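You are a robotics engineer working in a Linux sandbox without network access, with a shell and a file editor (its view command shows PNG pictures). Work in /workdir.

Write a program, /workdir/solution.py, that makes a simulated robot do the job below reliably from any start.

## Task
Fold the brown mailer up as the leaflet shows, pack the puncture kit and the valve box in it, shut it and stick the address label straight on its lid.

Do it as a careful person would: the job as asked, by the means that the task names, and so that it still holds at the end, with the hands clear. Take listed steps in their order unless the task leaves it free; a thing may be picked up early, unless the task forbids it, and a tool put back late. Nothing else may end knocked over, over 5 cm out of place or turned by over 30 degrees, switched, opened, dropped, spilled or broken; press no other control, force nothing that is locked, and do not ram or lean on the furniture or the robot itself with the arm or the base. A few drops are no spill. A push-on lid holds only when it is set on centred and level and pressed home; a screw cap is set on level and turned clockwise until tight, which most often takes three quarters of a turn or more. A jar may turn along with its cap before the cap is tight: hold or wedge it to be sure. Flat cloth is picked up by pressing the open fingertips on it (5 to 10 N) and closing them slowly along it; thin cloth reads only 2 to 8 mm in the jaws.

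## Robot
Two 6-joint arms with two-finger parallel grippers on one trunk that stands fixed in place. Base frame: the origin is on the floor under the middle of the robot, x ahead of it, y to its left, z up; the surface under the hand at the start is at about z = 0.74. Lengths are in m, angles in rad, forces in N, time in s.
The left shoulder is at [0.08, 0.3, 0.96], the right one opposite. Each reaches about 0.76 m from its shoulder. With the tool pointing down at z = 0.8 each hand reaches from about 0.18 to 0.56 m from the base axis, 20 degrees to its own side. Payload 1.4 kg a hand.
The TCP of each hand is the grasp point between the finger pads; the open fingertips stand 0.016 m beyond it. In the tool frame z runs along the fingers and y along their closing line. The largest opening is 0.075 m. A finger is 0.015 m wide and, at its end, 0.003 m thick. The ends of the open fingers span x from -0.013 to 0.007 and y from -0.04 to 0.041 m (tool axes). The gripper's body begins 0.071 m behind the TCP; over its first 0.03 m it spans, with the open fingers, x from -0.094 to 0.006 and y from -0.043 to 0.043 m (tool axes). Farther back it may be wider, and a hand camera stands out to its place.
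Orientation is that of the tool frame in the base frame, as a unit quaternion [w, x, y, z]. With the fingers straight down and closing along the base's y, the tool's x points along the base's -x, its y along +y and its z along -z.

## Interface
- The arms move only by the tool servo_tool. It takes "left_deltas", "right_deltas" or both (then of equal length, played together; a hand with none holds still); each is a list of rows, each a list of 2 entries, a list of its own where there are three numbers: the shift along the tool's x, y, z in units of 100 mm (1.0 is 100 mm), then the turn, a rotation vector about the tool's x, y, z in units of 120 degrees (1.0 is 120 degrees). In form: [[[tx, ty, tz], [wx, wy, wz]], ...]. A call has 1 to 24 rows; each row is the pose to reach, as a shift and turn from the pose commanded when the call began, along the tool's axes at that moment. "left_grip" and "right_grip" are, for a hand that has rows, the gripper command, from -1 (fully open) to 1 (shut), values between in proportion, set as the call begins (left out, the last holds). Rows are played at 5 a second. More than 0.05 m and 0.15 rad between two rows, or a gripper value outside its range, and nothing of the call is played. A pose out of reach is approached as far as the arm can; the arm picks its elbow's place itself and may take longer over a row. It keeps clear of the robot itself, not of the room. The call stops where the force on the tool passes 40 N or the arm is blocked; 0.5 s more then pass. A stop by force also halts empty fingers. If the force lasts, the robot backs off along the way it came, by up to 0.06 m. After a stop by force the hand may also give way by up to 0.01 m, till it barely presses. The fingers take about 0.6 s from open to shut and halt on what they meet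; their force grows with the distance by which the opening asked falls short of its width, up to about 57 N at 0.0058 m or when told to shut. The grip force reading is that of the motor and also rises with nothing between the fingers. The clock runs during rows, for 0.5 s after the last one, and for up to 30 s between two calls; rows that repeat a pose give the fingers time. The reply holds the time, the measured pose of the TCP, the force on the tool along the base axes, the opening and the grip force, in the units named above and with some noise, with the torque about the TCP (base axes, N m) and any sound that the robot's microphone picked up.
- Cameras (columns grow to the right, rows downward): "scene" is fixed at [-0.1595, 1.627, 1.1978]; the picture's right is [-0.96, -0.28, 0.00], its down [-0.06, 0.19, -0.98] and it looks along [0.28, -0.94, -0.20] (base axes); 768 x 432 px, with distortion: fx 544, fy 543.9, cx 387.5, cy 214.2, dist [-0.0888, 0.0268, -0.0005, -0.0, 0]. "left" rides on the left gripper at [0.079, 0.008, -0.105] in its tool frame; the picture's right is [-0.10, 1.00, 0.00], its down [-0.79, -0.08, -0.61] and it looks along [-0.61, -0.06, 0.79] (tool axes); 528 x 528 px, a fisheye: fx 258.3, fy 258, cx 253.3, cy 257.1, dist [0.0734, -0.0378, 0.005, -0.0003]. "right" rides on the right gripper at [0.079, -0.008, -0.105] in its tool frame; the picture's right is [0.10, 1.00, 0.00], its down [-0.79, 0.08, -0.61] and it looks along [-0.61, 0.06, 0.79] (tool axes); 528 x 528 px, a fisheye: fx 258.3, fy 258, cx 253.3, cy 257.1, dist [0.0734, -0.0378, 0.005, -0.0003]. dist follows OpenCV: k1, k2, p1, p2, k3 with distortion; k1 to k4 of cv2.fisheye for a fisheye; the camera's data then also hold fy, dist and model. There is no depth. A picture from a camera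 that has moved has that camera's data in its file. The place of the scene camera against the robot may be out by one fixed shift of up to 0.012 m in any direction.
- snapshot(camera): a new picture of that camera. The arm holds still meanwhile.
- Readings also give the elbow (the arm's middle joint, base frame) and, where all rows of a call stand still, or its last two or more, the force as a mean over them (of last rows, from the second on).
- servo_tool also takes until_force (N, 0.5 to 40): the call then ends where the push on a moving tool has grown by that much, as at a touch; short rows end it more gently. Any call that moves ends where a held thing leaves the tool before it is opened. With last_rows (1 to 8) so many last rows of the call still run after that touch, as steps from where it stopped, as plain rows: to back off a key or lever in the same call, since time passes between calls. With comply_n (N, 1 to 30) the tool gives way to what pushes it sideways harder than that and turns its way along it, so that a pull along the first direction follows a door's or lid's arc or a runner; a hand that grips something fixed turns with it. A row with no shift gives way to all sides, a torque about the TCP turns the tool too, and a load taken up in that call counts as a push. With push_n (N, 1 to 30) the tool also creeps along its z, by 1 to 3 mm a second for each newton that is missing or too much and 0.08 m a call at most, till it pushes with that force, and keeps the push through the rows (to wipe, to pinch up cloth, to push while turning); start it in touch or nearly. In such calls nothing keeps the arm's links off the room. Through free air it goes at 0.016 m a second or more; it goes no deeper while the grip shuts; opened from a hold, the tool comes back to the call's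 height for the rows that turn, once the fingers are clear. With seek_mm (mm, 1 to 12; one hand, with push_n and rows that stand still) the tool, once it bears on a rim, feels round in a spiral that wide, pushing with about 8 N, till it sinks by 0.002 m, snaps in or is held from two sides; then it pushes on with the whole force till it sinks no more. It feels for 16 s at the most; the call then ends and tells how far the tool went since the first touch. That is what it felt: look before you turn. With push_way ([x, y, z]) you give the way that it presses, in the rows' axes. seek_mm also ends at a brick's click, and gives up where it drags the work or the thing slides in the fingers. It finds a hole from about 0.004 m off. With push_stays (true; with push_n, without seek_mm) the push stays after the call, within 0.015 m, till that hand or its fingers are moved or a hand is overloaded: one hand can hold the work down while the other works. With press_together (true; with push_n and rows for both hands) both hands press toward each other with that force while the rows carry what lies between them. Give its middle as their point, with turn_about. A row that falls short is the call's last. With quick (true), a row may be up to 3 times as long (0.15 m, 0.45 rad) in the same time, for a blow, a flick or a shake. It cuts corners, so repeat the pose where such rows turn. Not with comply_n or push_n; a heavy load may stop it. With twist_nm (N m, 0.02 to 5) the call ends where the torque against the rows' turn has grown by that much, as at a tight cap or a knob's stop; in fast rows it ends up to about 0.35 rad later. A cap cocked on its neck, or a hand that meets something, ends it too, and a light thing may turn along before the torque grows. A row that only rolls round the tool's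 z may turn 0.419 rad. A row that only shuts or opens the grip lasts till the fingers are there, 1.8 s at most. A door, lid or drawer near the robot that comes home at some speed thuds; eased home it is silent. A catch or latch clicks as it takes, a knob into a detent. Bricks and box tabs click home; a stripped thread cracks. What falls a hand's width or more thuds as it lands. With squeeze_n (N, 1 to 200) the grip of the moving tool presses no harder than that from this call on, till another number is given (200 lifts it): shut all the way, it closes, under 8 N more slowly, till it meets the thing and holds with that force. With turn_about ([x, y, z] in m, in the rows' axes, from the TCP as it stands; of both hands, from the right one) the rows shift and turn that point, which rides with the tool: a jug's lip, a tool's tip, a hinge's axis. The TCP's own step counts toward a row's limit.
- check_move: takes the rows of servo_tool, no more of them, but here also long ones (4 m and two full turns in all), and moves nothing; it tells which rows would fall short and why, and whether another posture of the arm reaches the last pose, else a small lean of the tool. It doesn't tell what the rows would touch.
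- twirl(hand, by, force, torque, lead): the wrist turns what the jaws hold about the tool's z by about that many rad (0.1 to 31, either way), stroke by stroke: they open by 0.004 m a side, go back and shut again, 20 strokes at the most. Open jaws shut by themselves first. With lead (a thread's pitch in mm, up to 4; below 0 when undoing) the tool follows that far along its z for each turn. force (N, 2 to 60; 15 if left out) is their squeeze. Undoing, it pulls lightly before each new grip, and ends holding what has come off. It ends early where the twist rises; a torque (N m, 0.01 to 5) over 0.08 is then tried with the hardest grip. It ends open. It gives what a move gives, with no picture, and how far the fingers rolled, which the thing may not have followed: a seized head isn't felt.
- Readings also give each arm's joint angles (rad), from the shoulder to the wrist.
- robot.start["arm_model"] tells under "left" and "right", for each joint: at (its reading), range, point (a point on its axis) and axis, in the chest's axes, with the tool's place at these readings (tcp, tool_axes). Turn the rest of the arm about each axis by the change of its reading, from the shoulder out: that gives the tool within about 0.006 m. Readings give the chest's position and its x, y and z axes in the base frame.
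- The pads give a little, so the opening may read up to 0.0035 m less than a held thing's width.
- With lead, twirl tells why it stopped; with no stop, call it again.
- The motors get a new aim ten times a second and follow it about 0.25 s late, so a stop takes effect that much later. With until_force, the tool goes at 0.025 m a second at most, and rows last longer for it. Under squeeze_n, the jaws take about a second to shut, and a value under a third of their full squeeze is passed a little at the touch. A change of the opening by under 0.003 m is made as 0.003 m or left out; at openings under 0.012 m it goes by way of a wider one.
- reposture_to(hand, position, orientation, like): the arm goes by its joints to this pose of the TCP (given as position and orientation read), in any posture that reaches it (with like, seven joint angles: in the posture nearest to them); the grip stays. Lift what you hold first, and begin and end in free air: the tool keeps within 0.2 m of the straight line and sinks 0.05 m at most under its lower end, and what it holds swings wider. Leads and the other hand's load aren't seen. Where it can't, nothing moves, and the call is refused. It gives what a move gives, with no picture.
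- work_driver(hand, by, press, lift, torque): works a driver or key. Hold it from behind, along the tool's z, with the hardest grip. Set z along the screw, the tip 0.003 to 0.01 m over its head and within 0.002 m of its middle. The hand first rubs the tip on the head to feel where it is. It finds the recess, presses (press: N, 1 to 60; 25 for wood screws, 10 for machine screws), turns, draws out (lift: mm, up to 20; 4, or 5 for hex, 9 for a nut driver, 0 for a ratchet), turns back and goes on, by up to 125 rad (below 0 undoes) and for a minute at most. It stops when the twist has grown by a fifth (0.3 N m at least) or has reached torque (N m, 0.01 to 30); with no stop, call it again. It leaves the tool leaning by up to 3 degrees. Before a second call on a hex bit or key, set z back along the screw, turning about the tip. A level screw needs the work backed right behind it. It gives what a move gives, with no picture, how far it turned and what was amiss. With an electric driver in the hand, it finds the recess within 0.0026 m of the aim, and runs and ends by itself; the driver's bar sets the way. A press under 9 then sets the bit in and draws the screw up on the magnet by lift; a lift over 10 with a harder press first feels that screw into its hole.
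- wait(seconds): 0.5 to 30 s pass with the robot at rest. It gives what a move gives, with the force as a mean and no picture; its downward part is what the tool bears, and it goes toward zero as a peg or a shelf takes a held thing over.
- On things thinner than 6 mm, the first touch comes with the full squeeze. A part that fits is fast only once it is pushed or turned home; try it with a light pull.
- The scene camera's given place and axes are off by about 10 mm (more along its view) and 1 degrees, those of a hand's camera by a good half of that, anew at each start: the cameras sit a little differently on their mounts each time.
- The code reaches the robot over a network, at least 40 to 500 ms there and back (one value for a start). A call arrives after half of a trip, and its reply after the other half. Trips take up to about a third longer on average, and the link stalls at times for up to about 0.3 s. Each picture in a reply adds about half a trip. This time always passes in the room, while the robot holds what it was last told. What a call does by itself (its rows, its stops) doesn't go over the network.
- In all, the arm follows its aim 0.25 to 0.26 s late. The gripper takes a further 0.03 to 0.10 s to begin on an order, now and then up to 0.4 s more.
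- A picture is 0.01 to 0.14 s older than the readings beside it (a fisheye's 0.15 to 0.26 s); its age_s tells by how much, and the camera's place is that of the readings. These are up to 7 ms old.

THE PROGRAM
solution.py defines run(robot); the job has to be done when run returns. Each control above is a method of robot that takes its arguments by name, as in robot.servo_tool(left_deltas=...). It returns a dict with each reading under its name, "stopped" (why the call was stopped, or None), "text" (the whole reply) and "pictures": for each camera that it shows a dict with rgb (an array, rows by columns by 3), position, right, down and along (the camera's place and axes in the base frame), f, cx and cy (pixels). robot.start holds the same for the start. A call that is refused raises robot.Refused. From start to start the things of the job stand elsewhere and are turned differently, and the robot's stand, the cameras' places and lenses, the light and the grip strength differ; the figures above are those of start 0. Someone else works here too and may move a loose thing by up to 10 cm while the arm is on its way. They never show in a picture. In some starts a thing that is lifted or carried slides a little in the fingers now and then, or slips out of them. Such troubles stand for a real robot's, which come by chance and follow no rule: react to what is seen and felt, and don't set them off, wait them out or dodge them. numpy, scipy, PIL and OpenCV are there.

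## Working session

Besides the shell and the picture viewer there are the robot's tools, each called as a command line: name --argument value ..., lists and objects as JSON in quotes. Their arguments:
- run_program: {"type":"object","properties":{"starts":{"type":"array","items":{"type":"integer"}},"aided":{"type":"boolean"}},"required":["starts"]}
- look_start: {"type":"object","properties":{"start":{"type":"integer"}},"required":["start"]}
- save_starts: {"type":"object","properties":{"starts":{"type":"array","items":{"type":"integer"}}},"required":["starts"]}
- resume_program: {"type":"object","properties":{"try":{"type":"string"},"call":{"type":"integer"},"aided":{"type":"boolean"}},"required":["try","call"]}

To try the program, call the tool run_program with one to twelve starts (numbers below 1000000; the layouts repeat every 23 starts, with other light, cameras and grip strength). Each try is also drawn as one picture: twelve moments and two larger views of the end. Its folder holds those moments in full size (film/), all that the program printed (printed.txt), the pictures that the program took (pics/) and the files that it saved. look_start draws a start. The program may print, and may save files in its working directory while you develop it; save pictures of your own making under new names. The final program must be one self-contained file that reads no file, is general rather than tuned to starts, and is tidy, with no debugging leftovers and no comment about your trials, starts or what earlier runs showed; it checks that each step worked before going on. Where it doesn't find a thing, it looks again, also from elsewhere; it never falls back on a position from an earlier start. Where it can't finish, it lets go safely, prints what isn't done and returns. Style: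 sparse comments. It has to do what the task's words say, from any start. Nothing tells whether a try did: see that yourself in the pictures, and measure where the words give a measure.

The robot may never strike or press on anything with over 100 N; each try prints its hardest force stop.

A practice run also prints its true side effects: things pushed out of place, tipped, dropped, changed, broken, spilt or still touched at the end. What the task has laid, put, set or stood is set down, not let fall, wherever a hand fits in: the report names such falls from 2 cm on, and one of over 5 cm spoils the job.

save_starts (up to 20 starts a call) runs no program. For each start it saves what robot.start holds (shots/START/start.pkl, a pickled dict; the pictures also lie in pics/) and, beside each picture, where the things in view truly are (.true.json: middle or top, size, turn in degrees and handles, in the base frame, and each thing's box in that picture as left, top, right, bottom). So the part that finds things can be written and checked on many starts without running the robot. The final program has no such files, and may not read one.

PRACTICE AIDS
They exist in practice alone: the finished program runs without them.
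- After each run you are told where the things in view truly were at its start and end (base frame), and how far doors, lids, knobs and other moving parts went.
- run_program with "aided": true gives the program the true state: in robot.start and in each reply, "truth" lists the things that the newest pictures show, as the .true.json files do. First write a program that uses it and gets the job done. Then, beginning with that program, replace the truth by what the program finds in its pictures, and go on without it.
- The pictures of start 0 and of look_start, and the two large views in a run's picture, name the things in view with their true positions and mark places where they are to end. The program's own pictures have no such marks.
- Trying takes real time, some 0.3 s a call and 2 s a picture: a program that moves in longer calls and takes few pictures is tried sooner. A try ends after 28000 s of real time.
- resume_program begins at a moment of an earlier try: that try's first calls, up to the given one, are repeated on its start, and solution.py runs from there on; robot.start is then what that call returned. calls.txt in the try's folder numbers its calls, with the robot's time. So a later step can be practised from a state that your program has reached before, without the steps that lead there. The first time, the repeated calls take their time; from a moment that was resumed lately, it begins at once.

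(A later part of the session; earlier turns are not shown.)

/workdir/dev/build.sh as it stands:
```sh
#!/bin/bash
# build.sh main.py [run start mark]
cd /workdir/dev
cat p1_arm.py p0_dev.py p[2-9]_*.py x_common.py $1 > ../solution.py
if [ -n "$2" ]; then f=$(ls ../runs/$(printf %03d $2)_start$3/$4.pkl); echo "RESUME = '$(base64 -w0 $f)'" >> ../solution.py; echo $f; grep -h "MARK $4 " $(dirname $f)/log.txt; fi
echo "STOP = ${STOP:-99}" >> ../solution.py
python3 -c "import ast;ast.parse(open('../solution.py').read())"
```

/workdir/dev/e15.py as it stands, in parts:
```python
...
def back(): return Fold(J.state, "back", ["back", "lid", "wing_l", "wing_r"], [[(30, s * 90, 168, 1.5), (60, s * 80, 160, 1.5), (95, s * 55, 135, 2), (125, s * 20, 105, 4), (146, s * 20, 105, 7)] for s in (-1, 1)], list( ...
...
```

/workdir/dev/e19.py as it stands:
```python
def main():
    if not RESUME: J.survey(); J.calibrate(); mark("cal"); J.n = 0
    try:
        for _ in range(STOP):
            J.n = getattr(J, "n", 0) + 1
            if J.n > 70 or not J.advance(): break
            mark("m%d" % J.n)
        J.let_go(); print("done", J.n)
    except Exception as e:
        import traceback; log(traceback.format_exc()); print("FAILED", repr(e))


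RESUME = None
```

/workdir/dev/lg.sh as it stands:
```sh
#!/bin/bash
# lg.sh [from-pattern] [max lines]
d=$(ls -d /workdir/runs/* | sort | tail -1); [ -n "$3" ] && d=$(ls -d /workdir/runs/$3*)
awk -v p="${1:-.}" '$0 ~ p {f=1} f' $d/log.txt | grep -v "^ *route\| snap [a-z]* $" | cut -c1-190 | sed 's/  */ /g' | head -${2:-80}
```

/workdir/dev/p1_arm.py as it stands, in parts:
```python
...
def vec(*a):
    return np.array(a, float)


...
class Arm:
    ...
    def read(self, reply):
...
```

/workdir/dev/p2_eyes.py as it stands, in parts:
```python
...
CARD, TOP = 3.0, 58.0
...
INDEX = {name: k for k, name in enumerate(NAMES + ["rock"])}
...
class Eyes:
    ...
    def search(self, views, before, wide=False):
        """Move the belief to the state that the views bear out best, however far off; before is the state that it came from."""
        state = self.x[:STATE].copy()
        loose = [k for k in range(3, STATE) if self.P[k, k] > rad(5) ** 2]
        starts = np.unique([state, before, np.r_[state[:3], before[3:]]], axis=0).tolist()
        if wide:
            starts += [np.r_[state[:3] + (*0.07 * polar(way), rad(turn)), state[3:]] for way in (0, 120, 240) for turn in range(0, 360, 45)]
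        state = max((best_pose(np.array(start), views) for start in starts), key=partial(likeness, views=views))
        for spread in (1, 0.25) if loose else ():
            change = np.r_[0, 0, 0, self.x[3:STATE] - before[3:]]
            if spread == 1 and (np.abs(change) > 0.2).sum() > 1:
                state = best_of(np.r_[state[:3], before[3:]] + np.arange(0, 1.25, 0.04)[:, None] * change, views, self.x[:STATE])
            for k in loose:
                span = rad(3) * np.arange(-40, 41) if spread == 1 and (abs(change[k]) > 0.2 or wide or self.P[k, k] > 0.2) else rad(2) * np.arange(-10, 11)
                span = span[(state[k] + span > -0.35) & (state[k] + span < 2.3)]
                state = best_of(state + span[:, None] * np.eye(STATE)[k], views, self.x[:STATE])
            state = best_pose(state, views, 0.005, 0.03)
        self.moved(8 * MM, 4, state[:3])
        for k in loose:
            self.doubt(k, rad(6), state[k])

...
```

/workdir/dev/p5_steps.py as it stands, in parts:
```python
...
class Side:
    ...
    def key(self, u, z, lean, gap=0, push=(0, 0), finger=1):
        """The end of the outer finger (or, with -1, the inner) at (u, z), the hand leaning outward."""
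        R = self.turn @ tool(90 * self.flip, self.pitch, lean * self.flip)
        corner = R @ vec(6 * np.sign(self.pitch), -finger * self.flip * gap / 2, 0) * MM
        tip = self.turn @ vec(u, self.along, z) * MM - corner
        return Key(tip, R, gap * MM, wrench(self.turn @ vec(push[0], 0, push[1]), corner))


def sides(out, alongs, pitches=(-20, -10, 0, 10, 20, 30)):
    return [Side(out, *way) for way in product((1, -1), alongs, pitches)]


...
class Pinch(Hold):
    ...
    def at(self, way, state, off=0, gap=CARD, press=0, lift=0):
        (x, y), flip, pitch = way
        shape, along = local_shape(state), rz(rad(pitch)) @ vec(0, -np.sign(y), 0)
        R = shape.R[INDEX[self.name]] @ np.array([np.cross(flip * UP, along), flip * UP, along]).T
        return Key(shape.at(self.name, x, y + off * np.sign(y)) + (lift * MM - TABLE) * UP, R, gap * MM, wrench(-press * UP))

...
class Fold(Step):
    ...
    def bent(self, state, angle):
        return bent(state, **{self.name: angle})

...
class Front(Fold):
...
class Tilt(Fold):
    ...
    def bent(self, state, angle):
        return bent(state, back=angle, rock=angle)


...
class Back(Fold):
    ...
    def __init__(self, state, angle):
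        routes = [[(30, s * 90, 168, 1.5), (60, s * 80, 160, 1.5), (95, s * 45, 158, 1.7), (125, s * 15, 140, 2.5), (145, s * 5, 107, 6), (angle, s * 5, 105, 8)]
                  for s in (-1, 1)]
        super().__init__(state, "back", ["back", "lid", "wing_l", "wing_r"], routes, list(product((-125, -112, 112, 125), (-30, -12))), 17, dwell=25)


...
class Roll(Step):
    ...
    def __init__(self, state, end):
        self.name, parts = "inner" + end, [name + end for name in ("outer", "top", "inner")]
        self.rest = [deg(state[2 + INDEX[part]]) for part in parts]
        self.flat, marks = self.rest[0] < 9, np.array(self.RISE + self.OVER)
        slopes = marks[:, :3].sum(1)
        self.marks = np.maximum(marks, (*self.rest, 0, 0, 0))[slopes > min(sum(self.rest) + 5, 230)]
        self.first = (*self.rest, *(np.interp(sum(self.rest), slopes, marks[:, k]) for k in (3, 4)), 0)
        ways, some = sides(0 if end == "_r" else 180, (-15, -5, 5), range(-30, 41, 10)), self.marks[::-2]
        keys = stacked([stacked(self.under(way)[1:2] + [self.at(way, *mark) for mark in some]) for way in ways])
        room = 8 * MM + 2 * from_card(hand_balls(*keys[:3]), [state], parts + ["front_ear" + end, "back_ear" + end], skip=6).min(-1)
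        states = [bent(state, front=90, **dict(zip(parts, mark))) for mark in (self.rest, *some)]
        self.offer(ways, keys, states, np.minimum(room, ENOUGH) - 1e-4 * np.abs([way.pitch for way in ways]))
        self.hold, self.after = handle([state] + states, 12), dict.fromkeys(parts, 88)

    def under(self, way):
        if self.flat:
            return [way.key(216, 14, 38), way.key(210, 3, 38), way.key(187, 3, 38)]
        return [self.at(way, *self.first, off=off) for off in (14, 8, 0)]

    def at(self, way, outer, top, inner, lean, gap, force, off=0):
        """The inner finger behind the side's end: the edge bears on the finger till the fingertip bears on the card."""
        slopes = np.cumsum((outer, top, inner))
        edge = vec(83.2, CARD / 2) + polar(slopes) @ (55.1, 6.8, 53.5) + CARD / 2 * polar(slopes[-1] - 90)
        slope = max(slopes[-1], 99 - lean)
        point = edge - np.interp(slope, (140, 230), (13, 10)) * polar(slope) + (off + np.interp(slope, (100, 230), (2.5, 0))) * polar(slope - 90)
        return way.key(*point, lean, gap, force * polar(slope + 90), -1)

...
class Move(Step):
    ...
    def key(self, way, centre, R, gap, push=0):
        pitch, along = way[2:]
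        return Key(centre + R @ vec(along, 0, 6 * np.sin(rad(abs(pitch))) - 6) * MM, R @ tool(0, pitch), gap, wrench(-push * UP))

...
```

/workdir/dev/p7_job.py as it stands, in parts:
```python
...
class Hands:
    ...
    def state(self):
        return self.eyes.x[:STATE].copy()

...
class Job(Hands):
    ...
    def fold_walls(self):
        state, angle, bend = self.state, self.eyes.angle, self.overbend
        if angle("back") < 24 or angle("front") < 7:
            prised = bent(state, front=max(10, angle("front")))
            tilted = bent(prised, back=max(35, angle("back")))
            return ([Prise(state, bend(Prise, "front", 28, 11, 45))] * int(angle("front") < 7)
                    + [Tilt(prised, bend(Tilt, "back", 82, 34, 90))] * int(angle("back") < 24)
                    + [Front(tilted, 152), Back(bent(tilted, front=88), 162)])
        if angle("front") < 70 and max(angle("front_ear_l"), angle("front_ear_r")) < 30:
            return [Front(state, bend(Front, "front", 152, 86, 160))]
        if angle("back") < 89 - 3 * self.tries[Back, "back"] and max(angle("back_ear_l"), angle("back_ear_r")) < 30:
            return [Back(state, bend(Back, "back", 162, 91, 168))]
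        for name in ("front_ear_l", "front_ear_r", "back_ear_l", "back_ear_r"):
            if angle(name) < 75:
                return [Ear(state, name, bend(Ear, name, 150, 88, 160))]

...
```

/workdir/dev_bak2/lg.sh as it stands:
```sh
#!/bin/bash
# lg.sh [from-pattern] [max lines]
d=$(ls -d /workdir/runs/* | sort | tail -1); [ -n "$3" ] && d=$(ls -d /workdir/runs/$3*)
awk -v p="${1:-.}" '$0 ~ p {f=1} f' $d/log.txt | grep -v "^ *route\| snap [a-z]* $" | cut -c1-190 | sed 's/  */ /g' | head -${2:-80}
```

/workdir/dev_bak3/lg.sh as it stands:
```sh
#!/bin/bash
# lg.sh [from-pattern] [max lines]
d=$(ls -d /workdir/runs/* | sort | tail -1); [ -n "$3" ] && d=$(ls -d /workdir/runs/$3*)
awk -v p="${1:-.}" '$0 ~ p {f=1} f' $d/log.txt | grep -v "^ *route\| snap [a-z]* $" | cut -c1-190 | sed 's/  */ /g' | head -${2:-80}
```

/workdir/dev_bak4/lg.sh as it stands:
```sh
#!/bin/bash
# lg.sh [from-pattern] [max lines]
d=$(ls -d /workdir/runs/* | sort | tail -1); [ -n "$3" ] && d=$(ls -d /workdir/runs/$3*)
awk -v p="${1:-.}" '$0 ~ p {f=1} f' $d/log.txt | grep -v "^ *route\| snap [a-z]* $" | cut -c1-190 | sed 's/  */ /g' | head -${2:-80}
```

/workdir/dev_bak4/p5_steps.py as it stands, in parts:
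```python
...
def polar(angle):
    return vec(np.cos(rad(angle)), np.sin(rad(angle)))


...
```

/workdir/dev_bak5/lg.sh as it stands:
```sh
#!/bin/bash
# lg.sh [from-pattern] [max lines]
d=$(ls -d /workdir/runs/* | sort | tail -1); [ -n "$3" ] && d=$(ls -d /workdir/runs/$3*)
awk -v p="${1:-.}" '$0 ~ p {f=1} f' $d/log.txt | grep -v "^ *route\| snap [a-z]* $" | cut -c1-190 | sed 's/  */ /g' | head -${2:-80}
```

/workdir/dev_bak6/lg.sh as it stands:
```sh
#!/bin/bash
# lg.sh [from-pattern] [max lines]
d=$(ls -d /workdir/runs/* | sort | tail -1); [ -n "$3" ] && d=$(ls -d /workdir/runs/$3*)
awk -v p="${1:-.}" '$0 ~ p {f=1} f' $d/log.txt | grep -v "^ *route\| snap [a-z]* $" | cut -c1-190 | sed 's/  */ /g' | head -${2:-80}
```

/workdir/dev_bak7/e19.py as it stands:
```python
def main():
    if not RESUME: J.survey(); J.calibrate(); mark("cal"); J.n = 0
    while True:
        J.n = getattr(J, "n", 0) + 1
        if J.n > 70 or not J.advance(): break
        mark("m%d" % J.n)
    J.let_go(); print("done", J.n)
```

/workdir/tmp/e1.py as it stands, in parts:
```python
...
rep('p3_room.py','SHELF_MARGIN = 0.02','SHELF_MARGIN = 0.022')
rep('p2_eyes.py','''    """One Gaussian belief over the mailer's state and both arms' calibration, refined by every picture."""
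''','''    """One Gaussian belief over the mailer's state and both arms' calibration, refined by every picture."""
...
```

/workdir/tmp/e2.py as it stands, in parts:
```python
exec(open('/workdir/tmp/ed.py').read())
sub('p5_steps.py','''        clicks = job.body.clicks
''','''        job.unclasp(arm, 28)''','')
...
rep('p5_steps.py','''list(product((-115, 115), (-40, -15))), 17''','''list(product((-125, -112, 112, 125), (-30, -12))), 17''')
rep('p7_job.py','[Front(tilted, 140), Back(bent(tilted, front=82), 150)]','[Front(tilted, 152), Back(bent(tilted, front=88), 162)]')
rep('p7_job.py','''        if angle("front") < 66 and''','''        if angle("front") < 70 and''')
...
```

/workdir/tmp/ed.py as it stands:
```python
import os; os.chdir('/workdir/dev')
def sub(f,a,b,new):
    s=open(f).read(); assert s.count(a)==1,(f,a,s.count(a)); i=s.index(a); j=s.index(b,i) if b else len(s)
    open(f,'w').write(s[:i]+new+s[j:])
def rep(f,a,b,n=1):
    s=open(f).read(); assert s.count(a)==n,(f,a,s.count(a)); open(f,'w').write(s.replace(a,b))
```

```bash
cd /workdir/dev && ls ../runs | tail -22 | tr '\n' ' '; for d in ../runs/05[5-9]_*; do echo $d; grep -c "" $d/log.txt; grep -n "Roll" $d/log.txt | head -4; done; ./lg.sh "PLAN Roll" 50 063_start5 | tail -34
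```

```text
058_start6 059_start13 060_start0 060_start1 060_start2 060_start3 060_start4 060_start5 060_start6 060_start7 060_start8 060_start9 061_start0 061_start3 061_start5 061_start8 062_start0 062_start3 062_start5 062_start8 063_start5 064_start5 ../runs/055_start13
62
../runs/056_start13
48
../runs/057_start6
100
../runs/058_start6
59
../runs/059_start13
144
431 r [193. 11.1 4.4] e [ 4.2 0.9 -1. ] F [ 5. -1. 4.] g 0.0/40 mailer=(400, 87, 759, -108, 15)
432 l [-24.3 -61.6 30. ] e [0.7 0.2 2.1] F [-0. -1. 14.] g 2.5/22 mailer=(400, 89, 742, -108, 0) inner_r=2 front=89 top_r=2 outer_r=4
433 r [192.6 11.6 13.3] e [-1. 1.4 2.4] F [-1. 1. 1.] g 0.0/39 inner_r=3 top_r=3 outer_r=7
434 r [182.4 12.8 42. ] e [0.9 2.6 0.6] F [ 4. -1. -2.] g 0.0/40 mailer=(401, 89, 742, -107, 0) inner_r=10 top_r=11 outer_r=15
435 r [157.7 15.1 74.7] e [-4.3 4.9 6.7] F [ 0. 1. -2.] g 9.9/0 w[ 1.1 1.3 -0.5] inner_r=8 top_r=10 outer_r=40
436 r [142.7 13.5 86.4] e [-2.3 3.3 4.8] F [ 2. 1. -2.] g 29.9/0 mailer=(401, 89, 742, -107, 1) inner_r=7 front=90 outer_r=57
437 r [119.7 13.4 92.1] e [-3.6 3.2 5.8] F [4. 0. 0.] g 49.7/0 w[ 1. 1.3 -0.3] mailer=(401, 89, 742, -107, 0) front=89 top_r=9 outer_r=74 front_ear_r=88
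438 r [86.9 12.7 90.2] e [-7. 2.5 8.7] F [ 4. -1. 1.] g 65.7/0 w[ 0.8 2.1 -0.1] inner_r=9 top_r=12 outer_r=90 back_ear_r=90 front_ear_r=90
439 r [67.4 12.5 79.2] e [-8.9 2.3 7.8] F [2. 0. 3.] g 68.8/0 w[ 0.8 2.1 -0. ] mailer=(401, 89, 741, -107, 0) inner_r=14 top_r=33 back_ear_r=91
440 r [61.6 11.7 64.8] e [-6.8 1.5 2.4] F [0. 1. 2.] g 65.9/1 w[0.4 1.8 0.3] top_r=60 inner_r=13 back_ear_r=94
441 r [60.9 11.4 47.3] e [-2.8 1.2 1. ] F [1. 1. 3.] g 58.0/1 top_r=76 inner_r=32 outer_r=87 back_ear_r=91 front_ear_r=89 back=82
442 r [70.9 11.1 27.3] e [ 3.6 0.9 -1. ] F [ 1. -0. 3.] g 47.2/1 outer_r=88 inner_r=76 top_r=73 back_ear_r=89
443 r [75.8 11.3 20.2] e [ 4.8 1.1 -1.7] F [ 1. -1. 2.] g 35.3/0 mailer=(401, 89, 742, -107, 0) outer_r=89 inner_r=92 top_r=74 front_ear_r=90 back=83
444 r [75.9 10.4 18.4] e [ 1.4 0.3 -0.1] F [ 1. -1. 1.] g 26.5/0 mailer=(400, 89, 742, -108, 0) inner_r=97 back_ear_r=90
445 r [69.3 11.7 18.3] e [-5.7 1.5 4.3] F [-0. 1. 2.] g 26.5/1 mailer=(400, 89, 741, -108, 0) inner_r=87 outer_r=88 top_r=72 back_ear_r=89 front_ear_r=89
446 r [76. 12.2 17.9] e [1. 2. 3.9] F [ 3. -1. 3.] g 8.8/16 mailer=(401, 89, 741, -107, 0) inner_r=111 outer_r=90 top_r=69 back_ear_r=90 front_ear_r=90
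447 r [76.9 13. 18.3] e [-0.1 2.9 1.3] F [-3. 1. -0.] g 8.8/16 mailer=(401, 89, 742, -107, 0)
448 r [77.2 13. 18.3] e [0.2 2.8 1.3] F [-4. 0. 0.] g 8.6/30 
449 r [77.2 12.9 18.3] e [-1.8 2.7 1.3] F [-4. 1. -1.] g 8.6/29 inner_r=112 top_r=68
450 r [75.1 13.3 18.4] e [-3.9 3.1 1.4] F [-3. 1. -2.] g 13.9/0 inner_r=107 top_r=67
451 r [74.9 12. 26.7] e [-4.1 1.8 -2.3] F [-1. -0. -2.] g 13.9/2 mailer=(401, 89, 742, -107, 1) top_r=65 front=90
452 r [76.7 11.5 27.1] e [-2.3 1.3 -1.9] F [-1. -0. 0.] g 9.2/7 mailer=(400, 88, 743, -108, 1) inner_r=112 top_r=68
453 r [74.7 13.7 20.9] e [-4.3 3.5 -2.1] F [-2. 0. 12.] g 9.4/9 w[1. 1. 0.2] mailer=(400, 88, 741, -108, 0) inner_r=111 top_r=69
454 r [73.6 14.2 12.4] e [-5.4 4. -8.6] F [-1. 0. 19.] g 9.2/8 w[1.2 1.1 0. ] inner_r=110 front=89 top_r=70
455 r [77.9 10.7 7.1] e [ -1.1 0.5 -13.9] F [-0. 0. -3.] g 9.2/8 mailer=(400, 88, 742, -108, 0)
456 r [78.2 10.7 7.6] e [ -0.8 0.5 -13.4] F [-2. 1. -2.] g 14.2/1 inner_r=109 top_r=69
457 r [75.9 11.3 25.4] e [-3.1 1.1 -3.6] F [-1. 0. -2.] g 14.4/1 mailer=(400, 88, 743, -108, 2) inner_r=108 top_r=64 front=91
458 r [77.8 11. 25.4] e [-1.2 0.8 -3.6] F [-0. 0. -3.] g 9.2/9 inner_r=114 top_r=66
459 r [74.6 13.9 16.4] e [-4.4 3.7 -6.6] F [-3. 1. 14.] g 9.4/10 w[1.1 1.3 0.2] mailer=(400, 87, 741, -108, 0) inner_r=110 top_r=70 front=90
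460 r [74.3 14.6 12.6] e [-4.7 4.4 -8.4] F [-3. 1. 26.] g 9.2/9 w[1.4 1.3 0.1] front=89
461 r [78.4 10.9 6.9] e [ -0.6 0.7 -14.1] F [-1. 0. -3.] g 9.2/9 mailer=(400, 87, 742, -108, 0) inner_r=111 top_r=69
462 r [78.8 10.7 7.8] e [ -0.2 0.5 -13.2] F [-1. -0. -2.] g 28.3/0 outer_r=89 inner_r=104 back_ear_r=89 top_r=66
463 r [78.1 10.6 80.2] e [-0.9 0.4 -0.8] F [ 0. 0. -1.] g 28.3/0 inner_r=67 top_r=41 back_ear_r=88 outer_r=52 front_ear_r=87 lid=0
464 r [446.5 4.8 230.8] e [-0.7 1.1 0.8] F [-2. 2. 1.] g 28.3/0 
```

```bash
cd /workdir/runs && grep -l "click" */log.txt | tr '\n' ' '; echo; for d in $(grep -l "heard" */log.txt | tail -2); do echo == $d; n=$(grep -n "heard" $d | head -1 | cut -d: -f1); sed -n "$((n-36)),$((n+2))p" $d | grep -v route | cut -c1-170 | sed 's/  */ /g'; done
```

```text
051_start13/log.txt 052_start13/log.txt 062_start0/log.txt 062_start3/log.txt 062_start5/log.txt 062_start8/log.txt 063_start5/log.txt 064_start5/log.txt 
== 051_start13/log.txt
== 052_start13/log.txt
321 l [-143.6 0.9 81.9] e [1.4 0.7 0.4] F [-2. 3. -1.] g 30.0/0 inner_l=7 top_l=8 outer_l=57
322 l [-121.4 1.2 87.5] e [2. 1. 1.3] F [-2. 2. -1.] g 50.0/0 mailer=(400, 81, 742, -86, 0) outer_l=74 back_ear_l=88
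323 l [-92.1 -3. 78.1] e [ 1.8 -3.2 -3.4] F [-3. 1. 3.] g 65.9/0 inner_l=10 top_l=12 outer_l=90 front_ear_l=90 back_ear_l=90
324 l [-75.2 -2.5 69.2] e [ 1. -2.7 -2.2] F [-2. -2. 2.] g 68.8/0 top_l=36 inner_l=13
325 l [-67.6 -1.8 60.6] e [ 0.7 -1.9 -1.9] F [-0. -1. 2.] g 65.9/0 top_l=61
326 l [-66. -1.4 42.7] e [-2.3 -1.6 -3.6] F [-1. -2. 2.] g 57.7/1 top_l=98 inner_l=12 outer_l=89
327 l [-70. -1. 25.7] e [-2.7 -1.2 -2.6] F [-0. -0. 4.] g 47.0/1 inner_l=46
328 l [-72.9 -1.2 18.6] e [-2. -1.4 -3.2] F [1. 1. 2.] g 35.2/1 mailer=(400, 83, 742, -86, 0) inner_l=61
329 l [-72.2 -1.8 17.9] e [ 2.3 -2. -0.6] F [ 0. -1. 2.] g 26.3/2 mailer=(400, 85, 742, -86, 0) inner_l=62
330 l [-73.2 1.4 15.1] e [1.8 1.2 1.1] F [-0. -1. 2.] g 27.4/1 inner_l=60
331 l [-74.2 1.6 15. ] e [0.8 1.4 1. ] F [-1. -0. 4.] g 23.7/14 inner_l=70 top_l=91
332 l [-73.7 0.3 15.5] e [ 3.3 0.1 -1.5] F [-0. 1. 0.] g 20.4/15 inner_l=83 top_l=83
333 l [-78.7 0.2 15.7] e [-1.7 0. -1.3] F [ 1. 1. -2.] g 8.5/36 outer_l=90 inner_l=108 top_l=72
334 l [-79.4 0.4 15.8] e [-0.4 0.2 -1.2] F [ 2. 2. -2.] g 8.5/36 
335 l [-79.9 0.2 15.1] e [-0.9 0. -1.9] F [-0. 0. -1.] g 8.5/36 mailer=(400, 85, 741, -86, 0)
336 l [-80. 0.1 15.1] e [-1. -0.1 -1.9] F [ 0. -1. -1.] g 27.8/0 mailer=(400, 85, 742, -86, 0) inner_l=103 top_l=76
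337 l [-78.7 2.3 76.7] e [ 0.3 2.1 -0.3] F [ 0. -0. -2.] g 27.8/0 top_l=77 inner_l=102
338 snap scene 
 SYNC {'front': 89, 'back': 89, 'front_ear_r': 89, 'back_ear_r': 90, 'outer_r': 90, 'top_r': 93, 'inner_r': 86, 'front_ear_l': 88, 'back_ear_l': 88, 'outer_l': 90, 'top_
339 l [-263. -95.3 230.6] e [0.1 1.4 0.6] F [ 0. -0. -1.] g 27.8/0 top_l=78
340 r [ -2. -61.1 29.6] e [-2. 1. 1.6] F [-1. 1. -1.] g 2.6/18 mailer=(400, 85, 742, -85, 1) inner_l=101
341 r [ -0.2 -63.4 28.2] e [-0.2 -1.3 0.3] F [-2. 2. -1.] g 39.6/0 mailer=(400, 85, 741, -85, 0)
342 r [ -0.5 -64.4 73.5] e [-0.5 -1.2 0.5] F [ 1. -0. -1.] g 39.6/0 
MARK roll_l 342
PLAN top_l 26.1 left [[-1. 0. 0.1]
 [ 0. 0.9 0.3]
 [-0.1 0.3 -0.9]] seat 
343 r [ 412.3 -159.1 231.7] e [-1.5 0.8 1.7] F [-1. -0. -2.] g 39.6/0 
344 l [-78.3 -7.5 68.3] e [ 0.7 0.5 -1.7] F [1. 1. 3.] g 0.0/45 
345 snap left 
 fit 120 off [-8.5 3.5] 1.5 {'back_ear_l': (87, 90), 'outer_l': (87, 90)}
346 l [-77.4 -8. 68.2] e [ 1.6 -0. -1.8] F [1. 1. 1.] g 0.0/44 
347 l [-77.3 -7.4 61.1] e [1.7 0.6 3.1] F [0. 0. 4.] g 0.0/45 top_l=81 inner_l=98 back=89
 !! None ['heard: click, click']
348 l [-76. -6.5 78.2] e [3. 1.5 0.2] F [-1. 0. -1.] g 0.0/45 mailer=(401, 85, 741, -85, 0)
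349 snap scene sed: invalid option -- '2'
Usage: sed [OPTION]... {script-only-if-no-other-script} [input-file]...

  -n, --quiet, --silent
                 suppress automatic printing of pattern space
      --debug
                 annotate program execution
  -e script, --expression=script
                 add the script to the commands to be executed
  -f script-file, --file=script-file
                 add the contents of script-file to the commands to be executed
  --follow-symlinks
                 follow symlinks when processing in place
  -i[SUFFIX], --in-place[=SUFFIX]
                 edit files in place (makes backup if SUFFIX supplied)
  -l N, --line-length=N
                 specify the desired line-wrap length for the 'l' command
  --posix
                 disable all GNU extensions.
  -E, -r, --regexp-extended
                 use extended regular expressions in the script
                 (for portability use POSIX -E).
  -s, --separate
                 consider files as separate rather than as a single,
                 continuous long stream.
      --sandbox
                 operate in sandbox mode (disable e/r/w commands).
  -u, --unbuffered
                 load minimal amounts of data from the input files and flush
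                 the output buffers more often
  -z, --null-data
                 separate lines by NUL characters
      --help     display this help and exit
      --version  output version information and exit

If no -e, --expression, -f, or --file option is given, then the first
non-option argument is taken as the sed script to interpret.  All
remaining arguments are names of input files; if no input files are
specified, then the standard input is read.

GNU sed home page: <https://www.gnu.org/software/sed/>.
General help using GNU software: <https://www.gnu.org/gethelp/>.
```

```bash
cd /workdir/dev && cat > /workdir/tmp/c1.py <<'EOF'
exec(open('/workdir/tmp/ed.py').read())
rep('p7_job.py','[Front(tilted, 152), Back(bent(tilted, front=88), 162)]','[Front(tilted, 140), Back(bent(tilted, front=82), 160)]')
rep('p7_job.py','bend(Front, "front", 152, 86, 160)','bend(Front, "front", 140, 80, 155)')
rep('p7_job.py','bend(Back, "back", 162, 91, 168)','bend(Back, "back", 160, 92, 168)')
rep('p5_steps.py','''list(product((-125, -112, 112, 125), (-30, -12))), 17, dwell=25)
''','''list(product((-125, -112, 112, 125), (-30, -12))), 17, dwell=20)
        # So far over, the ears bear on the side walls and bend back.
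        self.after.update(back_ear_l=-25, back_ear_r=-25)
''')
rep('p2_eyes.py','span = span[(state[k] + span > -0.35) & (state[k] + span < 2.3)]','span = span[(state[k] + span > (-1.2 if "ear" in list(INDEX)[k - 2] else -0.35)) & (state[k] + span < 2.3)]')
sub('p5_steps.py','        self.flat, marks = self.rest[0] < 9,','        ways, some = sides(0 if end','''        self.flat, self.sprung, marks = self.rest[0] < 9, sum(self.rest) > 120, np.array(self.RISE + self.OVER)
        self.marks = marks[marks[:, :3].sum(1) > (200 if self.sprung else sum(self.rest) + 5)]
        self.first = (*self.rest, *(np.interp(sum(self.rest), marks[:, :3].sum(1), marks[:, k]) for k in (3, 4)), 0)
''')
sub('p5_steps.py','        return [self.at(way, *self.first, off=off)','    def at(self, way, outer, top','''        if self.sprung:
            # The outer finger stands the wall up again.
            marks = [(self.rest[0], 16), (self.rest[0], 10)] + [(angle, 2) for angle in np.linspace(self.rest[0], 92, 4)]
            return [way.key(*vec(83.2, CARD / 2) + 42 * polar(angle) + off * polar(angle - 90), 30, 66) for angle, off in marks]
        return [self.at(way, *self.first, off=off) for off in (14, 8, 0)]

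''')
EOF
python3 /workdir/tmp/c1.py && ./build.sh e19.py 62 5 m7 && grep -n "SEEN\|PLAN" ../runs/062_start5/log.txt | tail -8 | cut -c1-260
```

```text
../runs/062_start5/m7.pkl
MARK m7 169
1410:  SEEN 1.00 [1388.5 -395.7 -368.9] {} off [1143.5 -165.7] 88.1 {'front': (87, 73), 'back': (86, 73), 'front_ear_r': (87, 76), 'outer_r': (88, 41), 'top_r': (88, 16), 'inner_r': (88, 30)} clicks 0
1564:PLAN Seat top_r -0.2 left (0, 0, 0) seat 
1574:  SEEN 1.00 [1413.3 -395.6 -368.8] {} off [1168.3 -165.6] 88.2 {'front': (87, 73), 'back': (86, 73), 'front_ear_r': (87, 76), 'outer_r': (88, 41), 'top_r': (88, 16), 'inner_r': (88, 30)} clicks 0
1728:PLAN Seat top_r -0.2 left (0, 0, 0) seat 
1738:  SEEN 1.00 [1436.  -395.3 -368.5] {} off [1191.  -165.3] 88.5 {'front': (87, 73), 'back': (86, 73), 'front_ear_r': (87, 76), 'outer_r': (88, 41), 'top_r': (88, 16), 'inner_r': (88, 30)} clicks 0
1892:PLAN Seat top_r -0.2 left (0, 0, 0) seat 
1902:  SEEN 1.00 [1460.7 -395.2 -368.5] {} off [1215.7 -165.2] 88.5 {'front': (87, 73), 'back': (86, 73), 'front_ear_r': (87, 76), 'outer_r': (88, 41), 'top_r': (88, 16), 'inner_r': (88, 30)} clicks 0
2056:PLAN Seat top_r -0.2 left (0, 0, 0) seat 
```

```bash
cd /workdir/dev && cat > /workdir/tmp/c2.py <<'EOF'
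exec(open('/workdir/tmp/ed.py').read())
sub('p5_steps.py','            marks = [(self.rest[0], 16), (self.rest[0], 10)]','        return [self.at(way, *self.first, off=off)','''            points = [vec(83.2, CARD / 2) + 42 * polar(angle) + np.interp(angle, (30, 60), (9, 2)) * polar(angle - 90)
                      for angle in np.linspace(self.rest[0], 92, 4)]
            return [way.key(*point, 30, 70) for point in [points[0] + vec(4, 0) + off * polar(60) for off in (35, 0)] + points]
''')
EOF
python3 /workdir/tmp/c2.py && ./build.sh e19.py 62 5 m7
```

```text
../runs/062_start5/m7.pkl
MARK m7 169
```

resume_program --try "062_start5" --call 169 --aided true

```text
start 5: the program ran to its end; ended at 1190 s after 305 calls; force stops 0; side effects: none; picture: runs/065_start5/film.png
truly, at the start (base frame, m): brown mailer middle [0.301, 0.09, 0.741], turned -167.0 degrees; puncture kit middle [0.268, 0.28, 0.748], turned 99.0 degrees; brown mailer inside top [0.302, 0.086, 0.743], turned -167.0 degrees; valve box middle [0.468, 0.365, 0.748], turned 43.0 degrees; address label middle [0.409, -0.286, 0.815], turned -63.0 degrees; brown mailer right back ear middle [0.217, -0.02, 0.741], turned to 0.0 degrees (shut 90.0, open 0.0); brown mailer front wall middle [0.281, 0.177, 0.741], turned to 0.0 degrees (shut 90.0, open 0.0); brown mailer back wall middle [0.321, 0.003, 0.741], turned to -0.0 degrees (shut 90.0, open 0.0); brown mailer left front ear middle [0.386, 0.2, 0.741], turned to -0.0 degrees (shut 90.0, open 0.0); brown mailer right lid wing middle [0.252, -0.104, 0.741], turned to 0.0 degrees (shut 90.0, open 0.0); brown mailer lid middle [0.341, -0.082, 0.741], turned to -0.0 degrees (shut 90.0, open 0.0); brown mailer right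 outer wall middle [0.193, 0.065, 0.741], turned to 0.0 degrees (shut 90.0, open 0.0); brown mailer left outer wall middle [0.409, 0.116, 0.741], turned to 0.0 degrees (shut 90.0, open 0.0); brown mailer right wall top middle [0.163, 0.058, 0.741], turned to -0.0 degrees (shut 90.0, open 0.0); brown mailer left wall top middle [0.439, 0.123, 0.741], turned to 0.0 degrees (shut 90.0, open 0.0); brown mailer right inner wall middle [0.133, 0.051, 0.741], turned to -0.0 degrees (shut 90.0, open 0.0)
truly, at the end (base frame, m): brown mailer middle [0.349, 0.121, 0.741], turned -85.0 degrees; puncture kit middle [0.387, 0.496, 0.748], turned -152.0 degrees; brown mailer inside top [0.353, 0.121, 0.743], turned -85.0 degrees; valve box middle [0.468, 0.365, 0.748], turned 43.0 degrees; address label middle [0.409, -0.286, 0.815], turned -63.0 degrees; brown mailer right lid wing middle [0.419, 0.045, 0.86], turned to 62.7 degrees (shut 90.0, open 0.0); brown mailer right inner wall middle [0.356, 0.03, 0.803], turned to 73.7 degrees (shut 90.0, open 0.0); brown mailer right wall top middle [0.358, 0.005, 0.789], turned to 31.0 degrees (shut 90.0, open 0.0); brown mailer right outer wall middle [0.357, 0.022, 0.764], turned to 53.8 degrees (shut 90.0, open 0.0); brown mailer right front ear middle [0.316, 0.038, 0.772], turned to 89.9 degrees (shut 90.0, open 0.0); brown mailer right back ear middle [0.394, 0.043, 0.772], turned to 87.0 degrees (shut 90.0, open 0.0); brown mailer left lid wing middle [0.422, 0.22, 0.856], turned to 0.1 degrees (shut 90.0, open 0.0); brown mailer lid middle [0.43, 0.128, 0.855], turned to -1.2 degrees (shut 90.0, open 0.0); brown mailer tuck flap middle [0.445, 0.129, 0.937], turned to 0.0 degrees (shut 90.0, open 0.0); brown mailer front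 wall middle [0.283, 0.116, 0.768], turned to 79.6 degrees (shut 90.0, open 0.0); brown mailer back wall middle [0.414, 0.126, 0.769], turned to 80.8 degrees (shut 90.0, open 0.0)
truly, parts that move: brown mailer right back ear turns from 90 (shut) to 0 (open) degrees: 0 at the start, -58.3 to 151.7 on the way, 87 at the end; brown mailer front wall turns from 90 (shut) to 0 (open) degrees: 0 at the start, 0 to 135.2 on the way, 79.6 at the end; brown mailer back wall turns from 90 (shut) to 0 (open) degrees: -0 at the start, -0 to 156 on the way, 80.8 at the end; brown mailer left front ear turns from 90 (shut) to 0 (open) degrees: -0 at the start, -1.9 to 155.6 on the way, 91.1 at the end; brown mailer right lid wing turns from 90 (shut) to 0 (open) degrees: 0 at the start, 0 to 118 on the way, 62.7 at the end; brown mailer lid turns from 90 (shut) to 0 (open) degrees: -0 at the start, -1.9 to 11.6 on the way, -1.2 at the end; brown mailer right outer wall turns from 90 (shut) to 0 (open) degrees: 0 at the start, 0 to 90.5 on the way, 53.8 at the end; brown mailer left outer wall turns from 90 (shut) to 0 (open) degrees: 0 at the start, 0 to 1.5 on the way, 0.4 at the end
FAILED GiveUp("the mailer doesn't look as it should")
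```

```bash
cd /workdir/dev && grep "PLAN\|SEEN\|SNAG\|!!\|MARK" ../runs/065_start5/log.txt | cut -c1-250
```

```text
PLAN Back back 17.1 right 120/-20/45 120/-20/45 120/-20/45 120/-20/45 seat [-129.   -8.    4.] (120, 20, -45)
  SEEN 0.96 [ 355.2  138.8 -152.8] {'front': 76, 'back': 95, 'front_ear_r': -1, 'back_ear_r': -31, 'back_ear_l': -31} off [-0.8 -0.2] 0.2 {} clicks 0
MARK m8 202
PLAN Ear front_ear_l 24.6 left 150/20/-45 150/20/-45 120/20/-30 120/20/-30 seat [16. 21.  5.] (-150, 20, -30)
  SEEN 0.94 [ 354.9  141.3 -152.7] {'front': 71, 'front_ear_l': 91} off [-1.1  3.3] 0.3 {} clicks 0
MARK m9 234
PLAN Carry 21.1 [ 354.9  141.3 -152.7] [ 385.6   93.5 -123.1] 18 37
  SEEN 0.95 [ 383.2   97.6 -122.7] {} off [-1.8  3.6] 1.3 {} clicks 0
MARK m10 253
PLAN Carry 22.0 [ 383.2   97.6 -122.7] [420.  40. -90.] 21 21
  SEEN 0.94 [418.2  41.6 -90.5] {} off [-0.8  4.6] 0.5 {} clicks 0
MARK m11 269
PLAN Ear front_ear_r 23.7 right 30/-20/45 30/0/45 30/-20/30 30/-20/30 seat [-40.   2.   5.] (30, 20, 15)
  SEEN 0.96 [418.   41.4 -90.5] {'front': 72, 'front_ear_r': 93} off [-1.   4.4] 0.5 {} clicks 0
MARK m12 297
PLAN Ear back_ear_l 20.7 left 90/0/-45 120/-20/-45 120/-20/-45 150/-20/-45 seat [ 45. -24.   5.] (90, 20, 0)
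  SEEN 0.97 [417.7  41.3 -90.5] {'back': 85, 'front_ear_r': 90, 'back_ear_l': 87} off [-1.3  4.3] 0.5 {'inner_l': (3, 0)} clicks 0
MARK m13 330
PLAN Carry 20.6 [417.7  41.3 -90.5] [345. 115. -90.] 15 15
  SEEN 0.97 [342.7 117.1 -90.4] {} off [-2.3  3.1] 0.6 {'top_l': (-3, 0), 'inner_l': (3, 0)} clicks 0
MARK m14 349
PLAN Ear back_ear_r 23.4 right 180/40/15 150/40/30 150/40/0 150/40/0 seat [ 4. -4.  5.] (-30, 20, 30)
  SEEN 0.93 [346.9 116.3 -89.2] {'back': 72, 'back_ear_r': 89} off [-1.1  2.3] 0.8 {'wing_r': (1, 64)} clicks 0
MARK m15 381
PLAN Pinch back_ear_r 16.8 right [(110, 82), 1, -45] seat 
  SEEN 0.95 [347.4 122.2 -86.3] {'back': 80} off [-2.6  3.2] 0.7 {'wing_r': (1, 64), 'top_l': (-3, 0), 'inner_l': (3, 0)} clicks 0
MARK m16 401
PLAN Pinch back_ear_l 13.1 left [(-110, 82), -1, 45] seat 
  SEEN 0.85 [346.9 121.2 -86.2] {'back': 91, 'front_ear_r': 88} off [-2.1  3.2] 0.8 {'front_ear_r': (88, 91), 'wing_r': (1, 64)} clicks 0
MARK m17 418
PLAN Roll inner_r 16.4 right [1, 5, 30] seat [(-45, -88), 1, -30]
  SEEN 0.14 [ 378.4  158.5 -102.1] {'front': 32, 'outer_r': -5, 'top_r': 54, 'inner_r': 19, 'front_ear_l': 85} off [29.4 37.5] -17.1 {'front': (32, 80), 'back': (91, 81), 'outer_r': (-5, 54), 'top_r': (54, 31), 'inner_r': (19, 74), 'wing_r': (1, 63)}
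  SEEN 0.12 [380.2 158.  258.5] {'front': 32, 'outer_r': -5, 'top_r': 46, 'inner_r': 28, 'front_ear_l': 1, 'back_ear_l': 24} off [31.2 37. ] -16.5 {'front': (32, 80), 'back': (91, 81), 'outer_r': (-5, 54), 'top_r': (46, 31), 'inner_r': (28, 74), 'win
  SEEN 0.20 [379.2 130.8 285.5] {'front': 26, 'outer_r': 54, 'top_r': 0, 'inner_r': 27, 'front_ear_l': 81, 'back_ear_l': 95} off [30.2  9.8] 10.5 {'front': (26, 80), 'back': (91, 81), 'top_r': (0, 31), 'inner_r': (27, 74), 'wing_r': (1, 63)} clicks 0
```

```bash
cd /workdir/dev && ./lg.sh "PLAN Ear back_ear_r" 125 065_start5 | grep -v "bear\| box " | cut -c1-165
```

```text
PLAN Ear back_ear_r 23.4 right 180/40/15 150/40/30 150/40/0 150/40/0 seat [ 4. -4. 5.] (-30, 20, 30)
350 r [457.2 -67.7 229.6] e [-0.4 1.5 -0.4] F [0. 1. 0.] g 0.0/39 
351 l [-47.9 4.7 86.6] e [-52.3 8.4 71.8] F [1. 1. 2.] g 0.0/35 w[-29.7 -19.3 69.9] 
352 l [ 2.6 -5.4 12.9] e [-1.8 -1.7 -1.9] F [-0. -0. 2.] g 0.0/35 
353 l [ 4.8 -4.3 15. ] e [ 0.4 -0.6 0.2] F [ 1. 2. -2.] g 0.0/34 
 fit 0.96 [107] off [-2.3 2.7] 0.7 {'top_l': (-3, 0)}
355 l [ 4.1 -4. 15. ] e [-0.3 -0.3 0.2] F [-0. 1. -1.] g 0.0/34 
356 l [ 7.3 -0.6 8.8] e [2.9 3.1 4. ] F [-3. -5. 21.] g 0.0/34 w[ 1.7 -1.1 -0. ] mailer=(346, 113, 741, -91, 0)
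357 r [239.3 100.2 190. ] e [128.9 -8.8 167.3] F [ 1. -5. -2.] g 0.0/39 w[ -5.2 -14.1 -23.4] 
358 r [108.5 108.9 23.6] e [-1.9 -0.1 0.9] F [-1. 2. 1.] g 0.0/39 
 fit 0.80 [102] off [-1.7 2.8] 0.2 {}
360 r [108.1 108.7 23.7] e [-2.3 -0.4 1. ] F [ 0. 0. -0.] g 0.0/40 
361 r [111.5 109. 22.5] e [ 1. -0. -0.2] F [ 0. -2. 1.] g 0.0/39 
362 r [112.5 95. 9.5] e [ 3.4 -1.5 -4.6] F [-0. 3. -1.] g 0.0/39 back_ear_r=-28
363 r [121.3 74. 10. ] e [-0.2 -4.8 -3.8] F [-1. 3. -1.] g 0.0/38 back_ear_r=-1
364 r [123.4 54.3 14.7] e [ 0.7 -0.4 -2.1] F [-1. 2. -1.] g 0.0/39 back_ear_r=18
365 r [129.4 41. 15.5] e [13.7 2.1 -5.4] F [ 2. 2. -0.] g 0.0/39 w[-0.7 -1.5 -2. ] mailer=(347, 114, 741, -90, 0) back_ear_r=30 back=92 wing_r=46
366 r [108.1 23.5 17.2] e [ 9.5 -2.5 -8. ] F [ 3. 1. -2.] g 0.0/40 w[-1.3 -1.9 -1.7] back_ear_r=63 wing_r=93
367 r [72.2 23.3 30. ] e [-7.4 1.4 4.5] F [ 4. -1. 1.] g 0.0/39 back_ear_r=110 back=84 wing_r=118
368 r [53.4 36.8 32.5] e [-6.8 10.4 9.2] F [ 3. -1. 0.] g 0.0/39 w[ 1.7 2. -0.5] mailer=(348, 114, 741, -90, 0) back_ear_r=134 back=71 wing_r=109 lid=0
369 r [41.3 45.5 25.2] e [-4. 7. 5.7] F [ 3. -2. 1.] g 0.0/39 w[ 1.1 1.4 -0.4] back_ear_r=152 back=68 wing_r=64
370 r [42.1 44.5 24.9] e [-3.2 6. 5.4] F [ 2. -1. 1.] g 0.0/39 back_ear_r=150
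372 r [100.1 25.2 22. ] e [ 1.6 -0.8 -3.2] F [-2. 2. -1.] g 0.0/40 back_ear_r=87 back=71
373 r [120.9 13. 53.7] e [ 0.1 -0.2 -2.1] F [-2. 1. -1.] g 0.0/39 
374 r [456.1 -68.2 228.5] e [-0.7 0.1 -1.5] F [-1. 0. -1.] g 0.0/39 
375 l [-12.1 -10.9 29.5] e [0.4 1.8 0.3] F [ 1. 1. -2.] g 0.0/35 
376 l [ 42.5 -51.3 158.5] e [2.6 1.3 0.6] F [-1. -0. -2.] g 0.0/35 
378 r [327.3 -19.5 195.1] e [156.6 44.3 -17.3] F [-0. 2. 0.] g 0.0/40 w[-37.6 -12.2 -66.9] 
379 r [171.3 -63.5 212.8] e [0.5 0.3 0.4] F [0. 2. 0.] g 0.0/40 
 SEEN 0.93 [346.9 116.3 -89.2] {'back': 72, 'back_ear_r': 89} off [-1.1 2.3] 0.8 {'wing_r': (1, 64)} clicks 0
MARK m15 381
PLAN Pinch back_ear_r 16.8 right [(110, 82), 1, -45] seat 
382 l [-128. -28.1 198.1] e [ 96.7 45.8 -31.9] F [ 1. 1. -1.] g 0.0/35 w[ 0.1 0.5 -72.1] 
383 l [-227.2 -71.2 230.8] e [-2.5 2.7 0.8] F [-0. -0. 0.] g 0.0/35 
384 r [153.5 0.3 148.1] e [ 72.9 -50.8 79.9] F [ 2. -3. -1.] g 36.0/0 w[ 4.2 -7.1 70.1] 
385 r [80. 52.1 68. ] e [-0.7 1. -0.2] F [ 2. -1. -0.] g 36.0/0 
 fit 0.93 [94] off [-1.7 2.6] 0.8 {'top_r': (-3, 0), 'wing_r': (1, 64)}
387 r [79.8 52.2 68.3] e [-0.8 1.1 0.1] F [1. 0. 0.] g 36.0/0 
388 r [82.3 40.6 28.6] e [ 1.5 1.4 -1.6] F [-0. 1. 1.] g 36.0/0 mailer=(348, 114, 749, -90, 7) outer_r=1 back=70 wing_r=61
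389 r [81.8 38.4 28.5] e [ 0.9 -0.7 -1.7] F [-0. 1. 0.] g 36.0/0 
390 r [80.8 37.1 28.3] e [-0.1 -2.1 -1.8] F [-1. 1. -0.] g 2.5/22 mailer=(356, 115, 746, -90, 4) back_ear_r=88 wing_r=74 lid=-2
391 r [72.7 32.9 25.3] e [-8.1 2.4 4.9] F [-2. 1. 8.] g 2.5/22 w[0.1 1.2 0.8] mailer=(351, 119, 745, -86, 2) back_ear_r=91 front_ear_r=95 back=79 wing_r=64 front=74 
393 r [73.7 32.1 24.6] e [-7.1 1.6 4.1] F [ 0. -0. 4.] g 2.5/22 w[0.3 1.1 0.9] mailer=(350, 119, 746, -86, 3) front_ear_r=96
394 r [76.5 30.6 22. ] e [-4.4 0.1 1.6] F [-0. 1. 1.] g 39.4/0 mailer=(350, 119, 741, -87, 0) back_ear_r=87 front_ear_r=92
395 r [80.7 28.3 62.6] e [-0.2 0.1 -2.8] F [ 0. -0. -1.] g 39.4/0 
396 r [ 74.1 8.5 128.4] e [ 31.1 36.2 -98.5] F [ 1. -1. -2.] g 39.4/0 w[ 2.8 -3.4 -69.2] 
397 r [ 41.1 -26.1 226.2] e [-1.9 1.6 -0.7] F [ 1. -1. -2.] g 39.4/0 
399 l [-70.8 14.3 165.3] e [0.1 1. 1.7] F [-0. 2. 1.] g 0.0/35 outer_l=1
 SEEN 0.95 [347.4 122.2 -86.3] {'back': 80} off [-2.6 3.2] 0.7 {'wing_r': (1, 64), 'top_l': (-3, 0), 'inner_l': (3, 0)} clicks 0
MARK m16 401
 try [420. 40. -90.] lack 2.9
 try [420. 40. -90.] lack 2.9
 try [375. 85. -90.] lack 2.9
 try [420. 115. -90.] lack 2.9
 try [360. 25. -90.] lack 2.9
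 try [405. 55. -75.] lack 2.9
 try [347.4 122.2 -86.3] lack 2.9
 try [ 420. 55. -105.] lack 2.9
 try [450. 70. -82.5] lack 2.9
 try [360. 55. -97.5] lack 2.9
 try [465. 115. -90.] lack 2.9
 try [390. 25. -82.5] lack 2.9
 try [465. 40. -97.5] lack 2.9
 try [390. 115. -97.5] lack 2.9
 try [315. 70. -90.] lack 9.0
 try [420. 40. -67.5] lack 2.9
 try [ 405. 40. -112.5] lack 2.9
 try [375. 115. -75.] lack 2.9
 try [345. -5. -90.] lack 2.9
 try [360. 160. -90.] lack 2.9
 try [480. 70. -90.] lack 2.9
 try [ 390. 10. -105.] lack 2.9
 try [360. 70. -67.5] lack 2.9
 try [ 345. 100. -105.] lack 2.9
 try [435. 130. -82.5] lack 2.9
 try [ 435. 85. -105.] lack 2.9
 try [435. 25. -82.5] lack 2.9
 try [420. 85. -60.] lack 2.9
 try [ 420. 40. -127.5] lack 2.9
 try [345. 25. -75.] lack 3.1
 try [315. 115. -82.5] lack 3.6
 try [ 390. 85. -120.] lack 2.9
 try [495. 130. -90.] lack 2.9
 try [405. 175. -90.] lack 2.9
 try [465. 25. -97.5] lack 2.9
 try [315. -5. -90.] lack 9.0
 try [390. 25. -60.] lack 2.9
 try [ 345. 40. -112.5] lack 2.9
 try [435. 100. -75.] lack 2.9
 try [ 435. 115. -112.5] lack 2.9
 try [285. 130. -90.] lack 41.8
 try [390. 85. -82.5] lack 2.9
 try [ 420. 10. -112.5] lack 2.9
 try [ 360. 130. -112.5] lack 2.9
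 try [510. 100. -97.5] lack 2.9
 try [390. 70. -52.5] lack 2.9
 try [390. 130. -67.5] lack 2.9
 try [450. 160. -97.5] lack 2.9
 try [375. 10. -97.5] lack 2.9
 try [450. 25. -75.] lack 2.9
 try [285. 40. -82.5] lack 28.2
 try [ 450. 55. -120.] lack 2.9
 try [480. 115. -67.5] lack 2.9
 try [345. 190. -90.] lack 2.9
 try [345. 100. -60.] lack 3.5
 try [360. -5. -67.5] lack 2.9
 try [390. 115. -97.5] lack 2.9
 try [480. 55. -90.] lack 2.9
 try [525. 130. -82.5] lack 2.9
 try [ 360. 70. -127.5] lack 2.9
 try [ 360. -20. -112.5] lack 2.9
PLAN Pinch back_ear_l 13.1 left [(-110, 82), -1, 45] seat 
402 r [316.7 -5.6 232.3] e [-139.5 101.3 2.3] F [-1. 3. 2.] g 39.4/0 w[ 9.3 8.7 70.1] 
```

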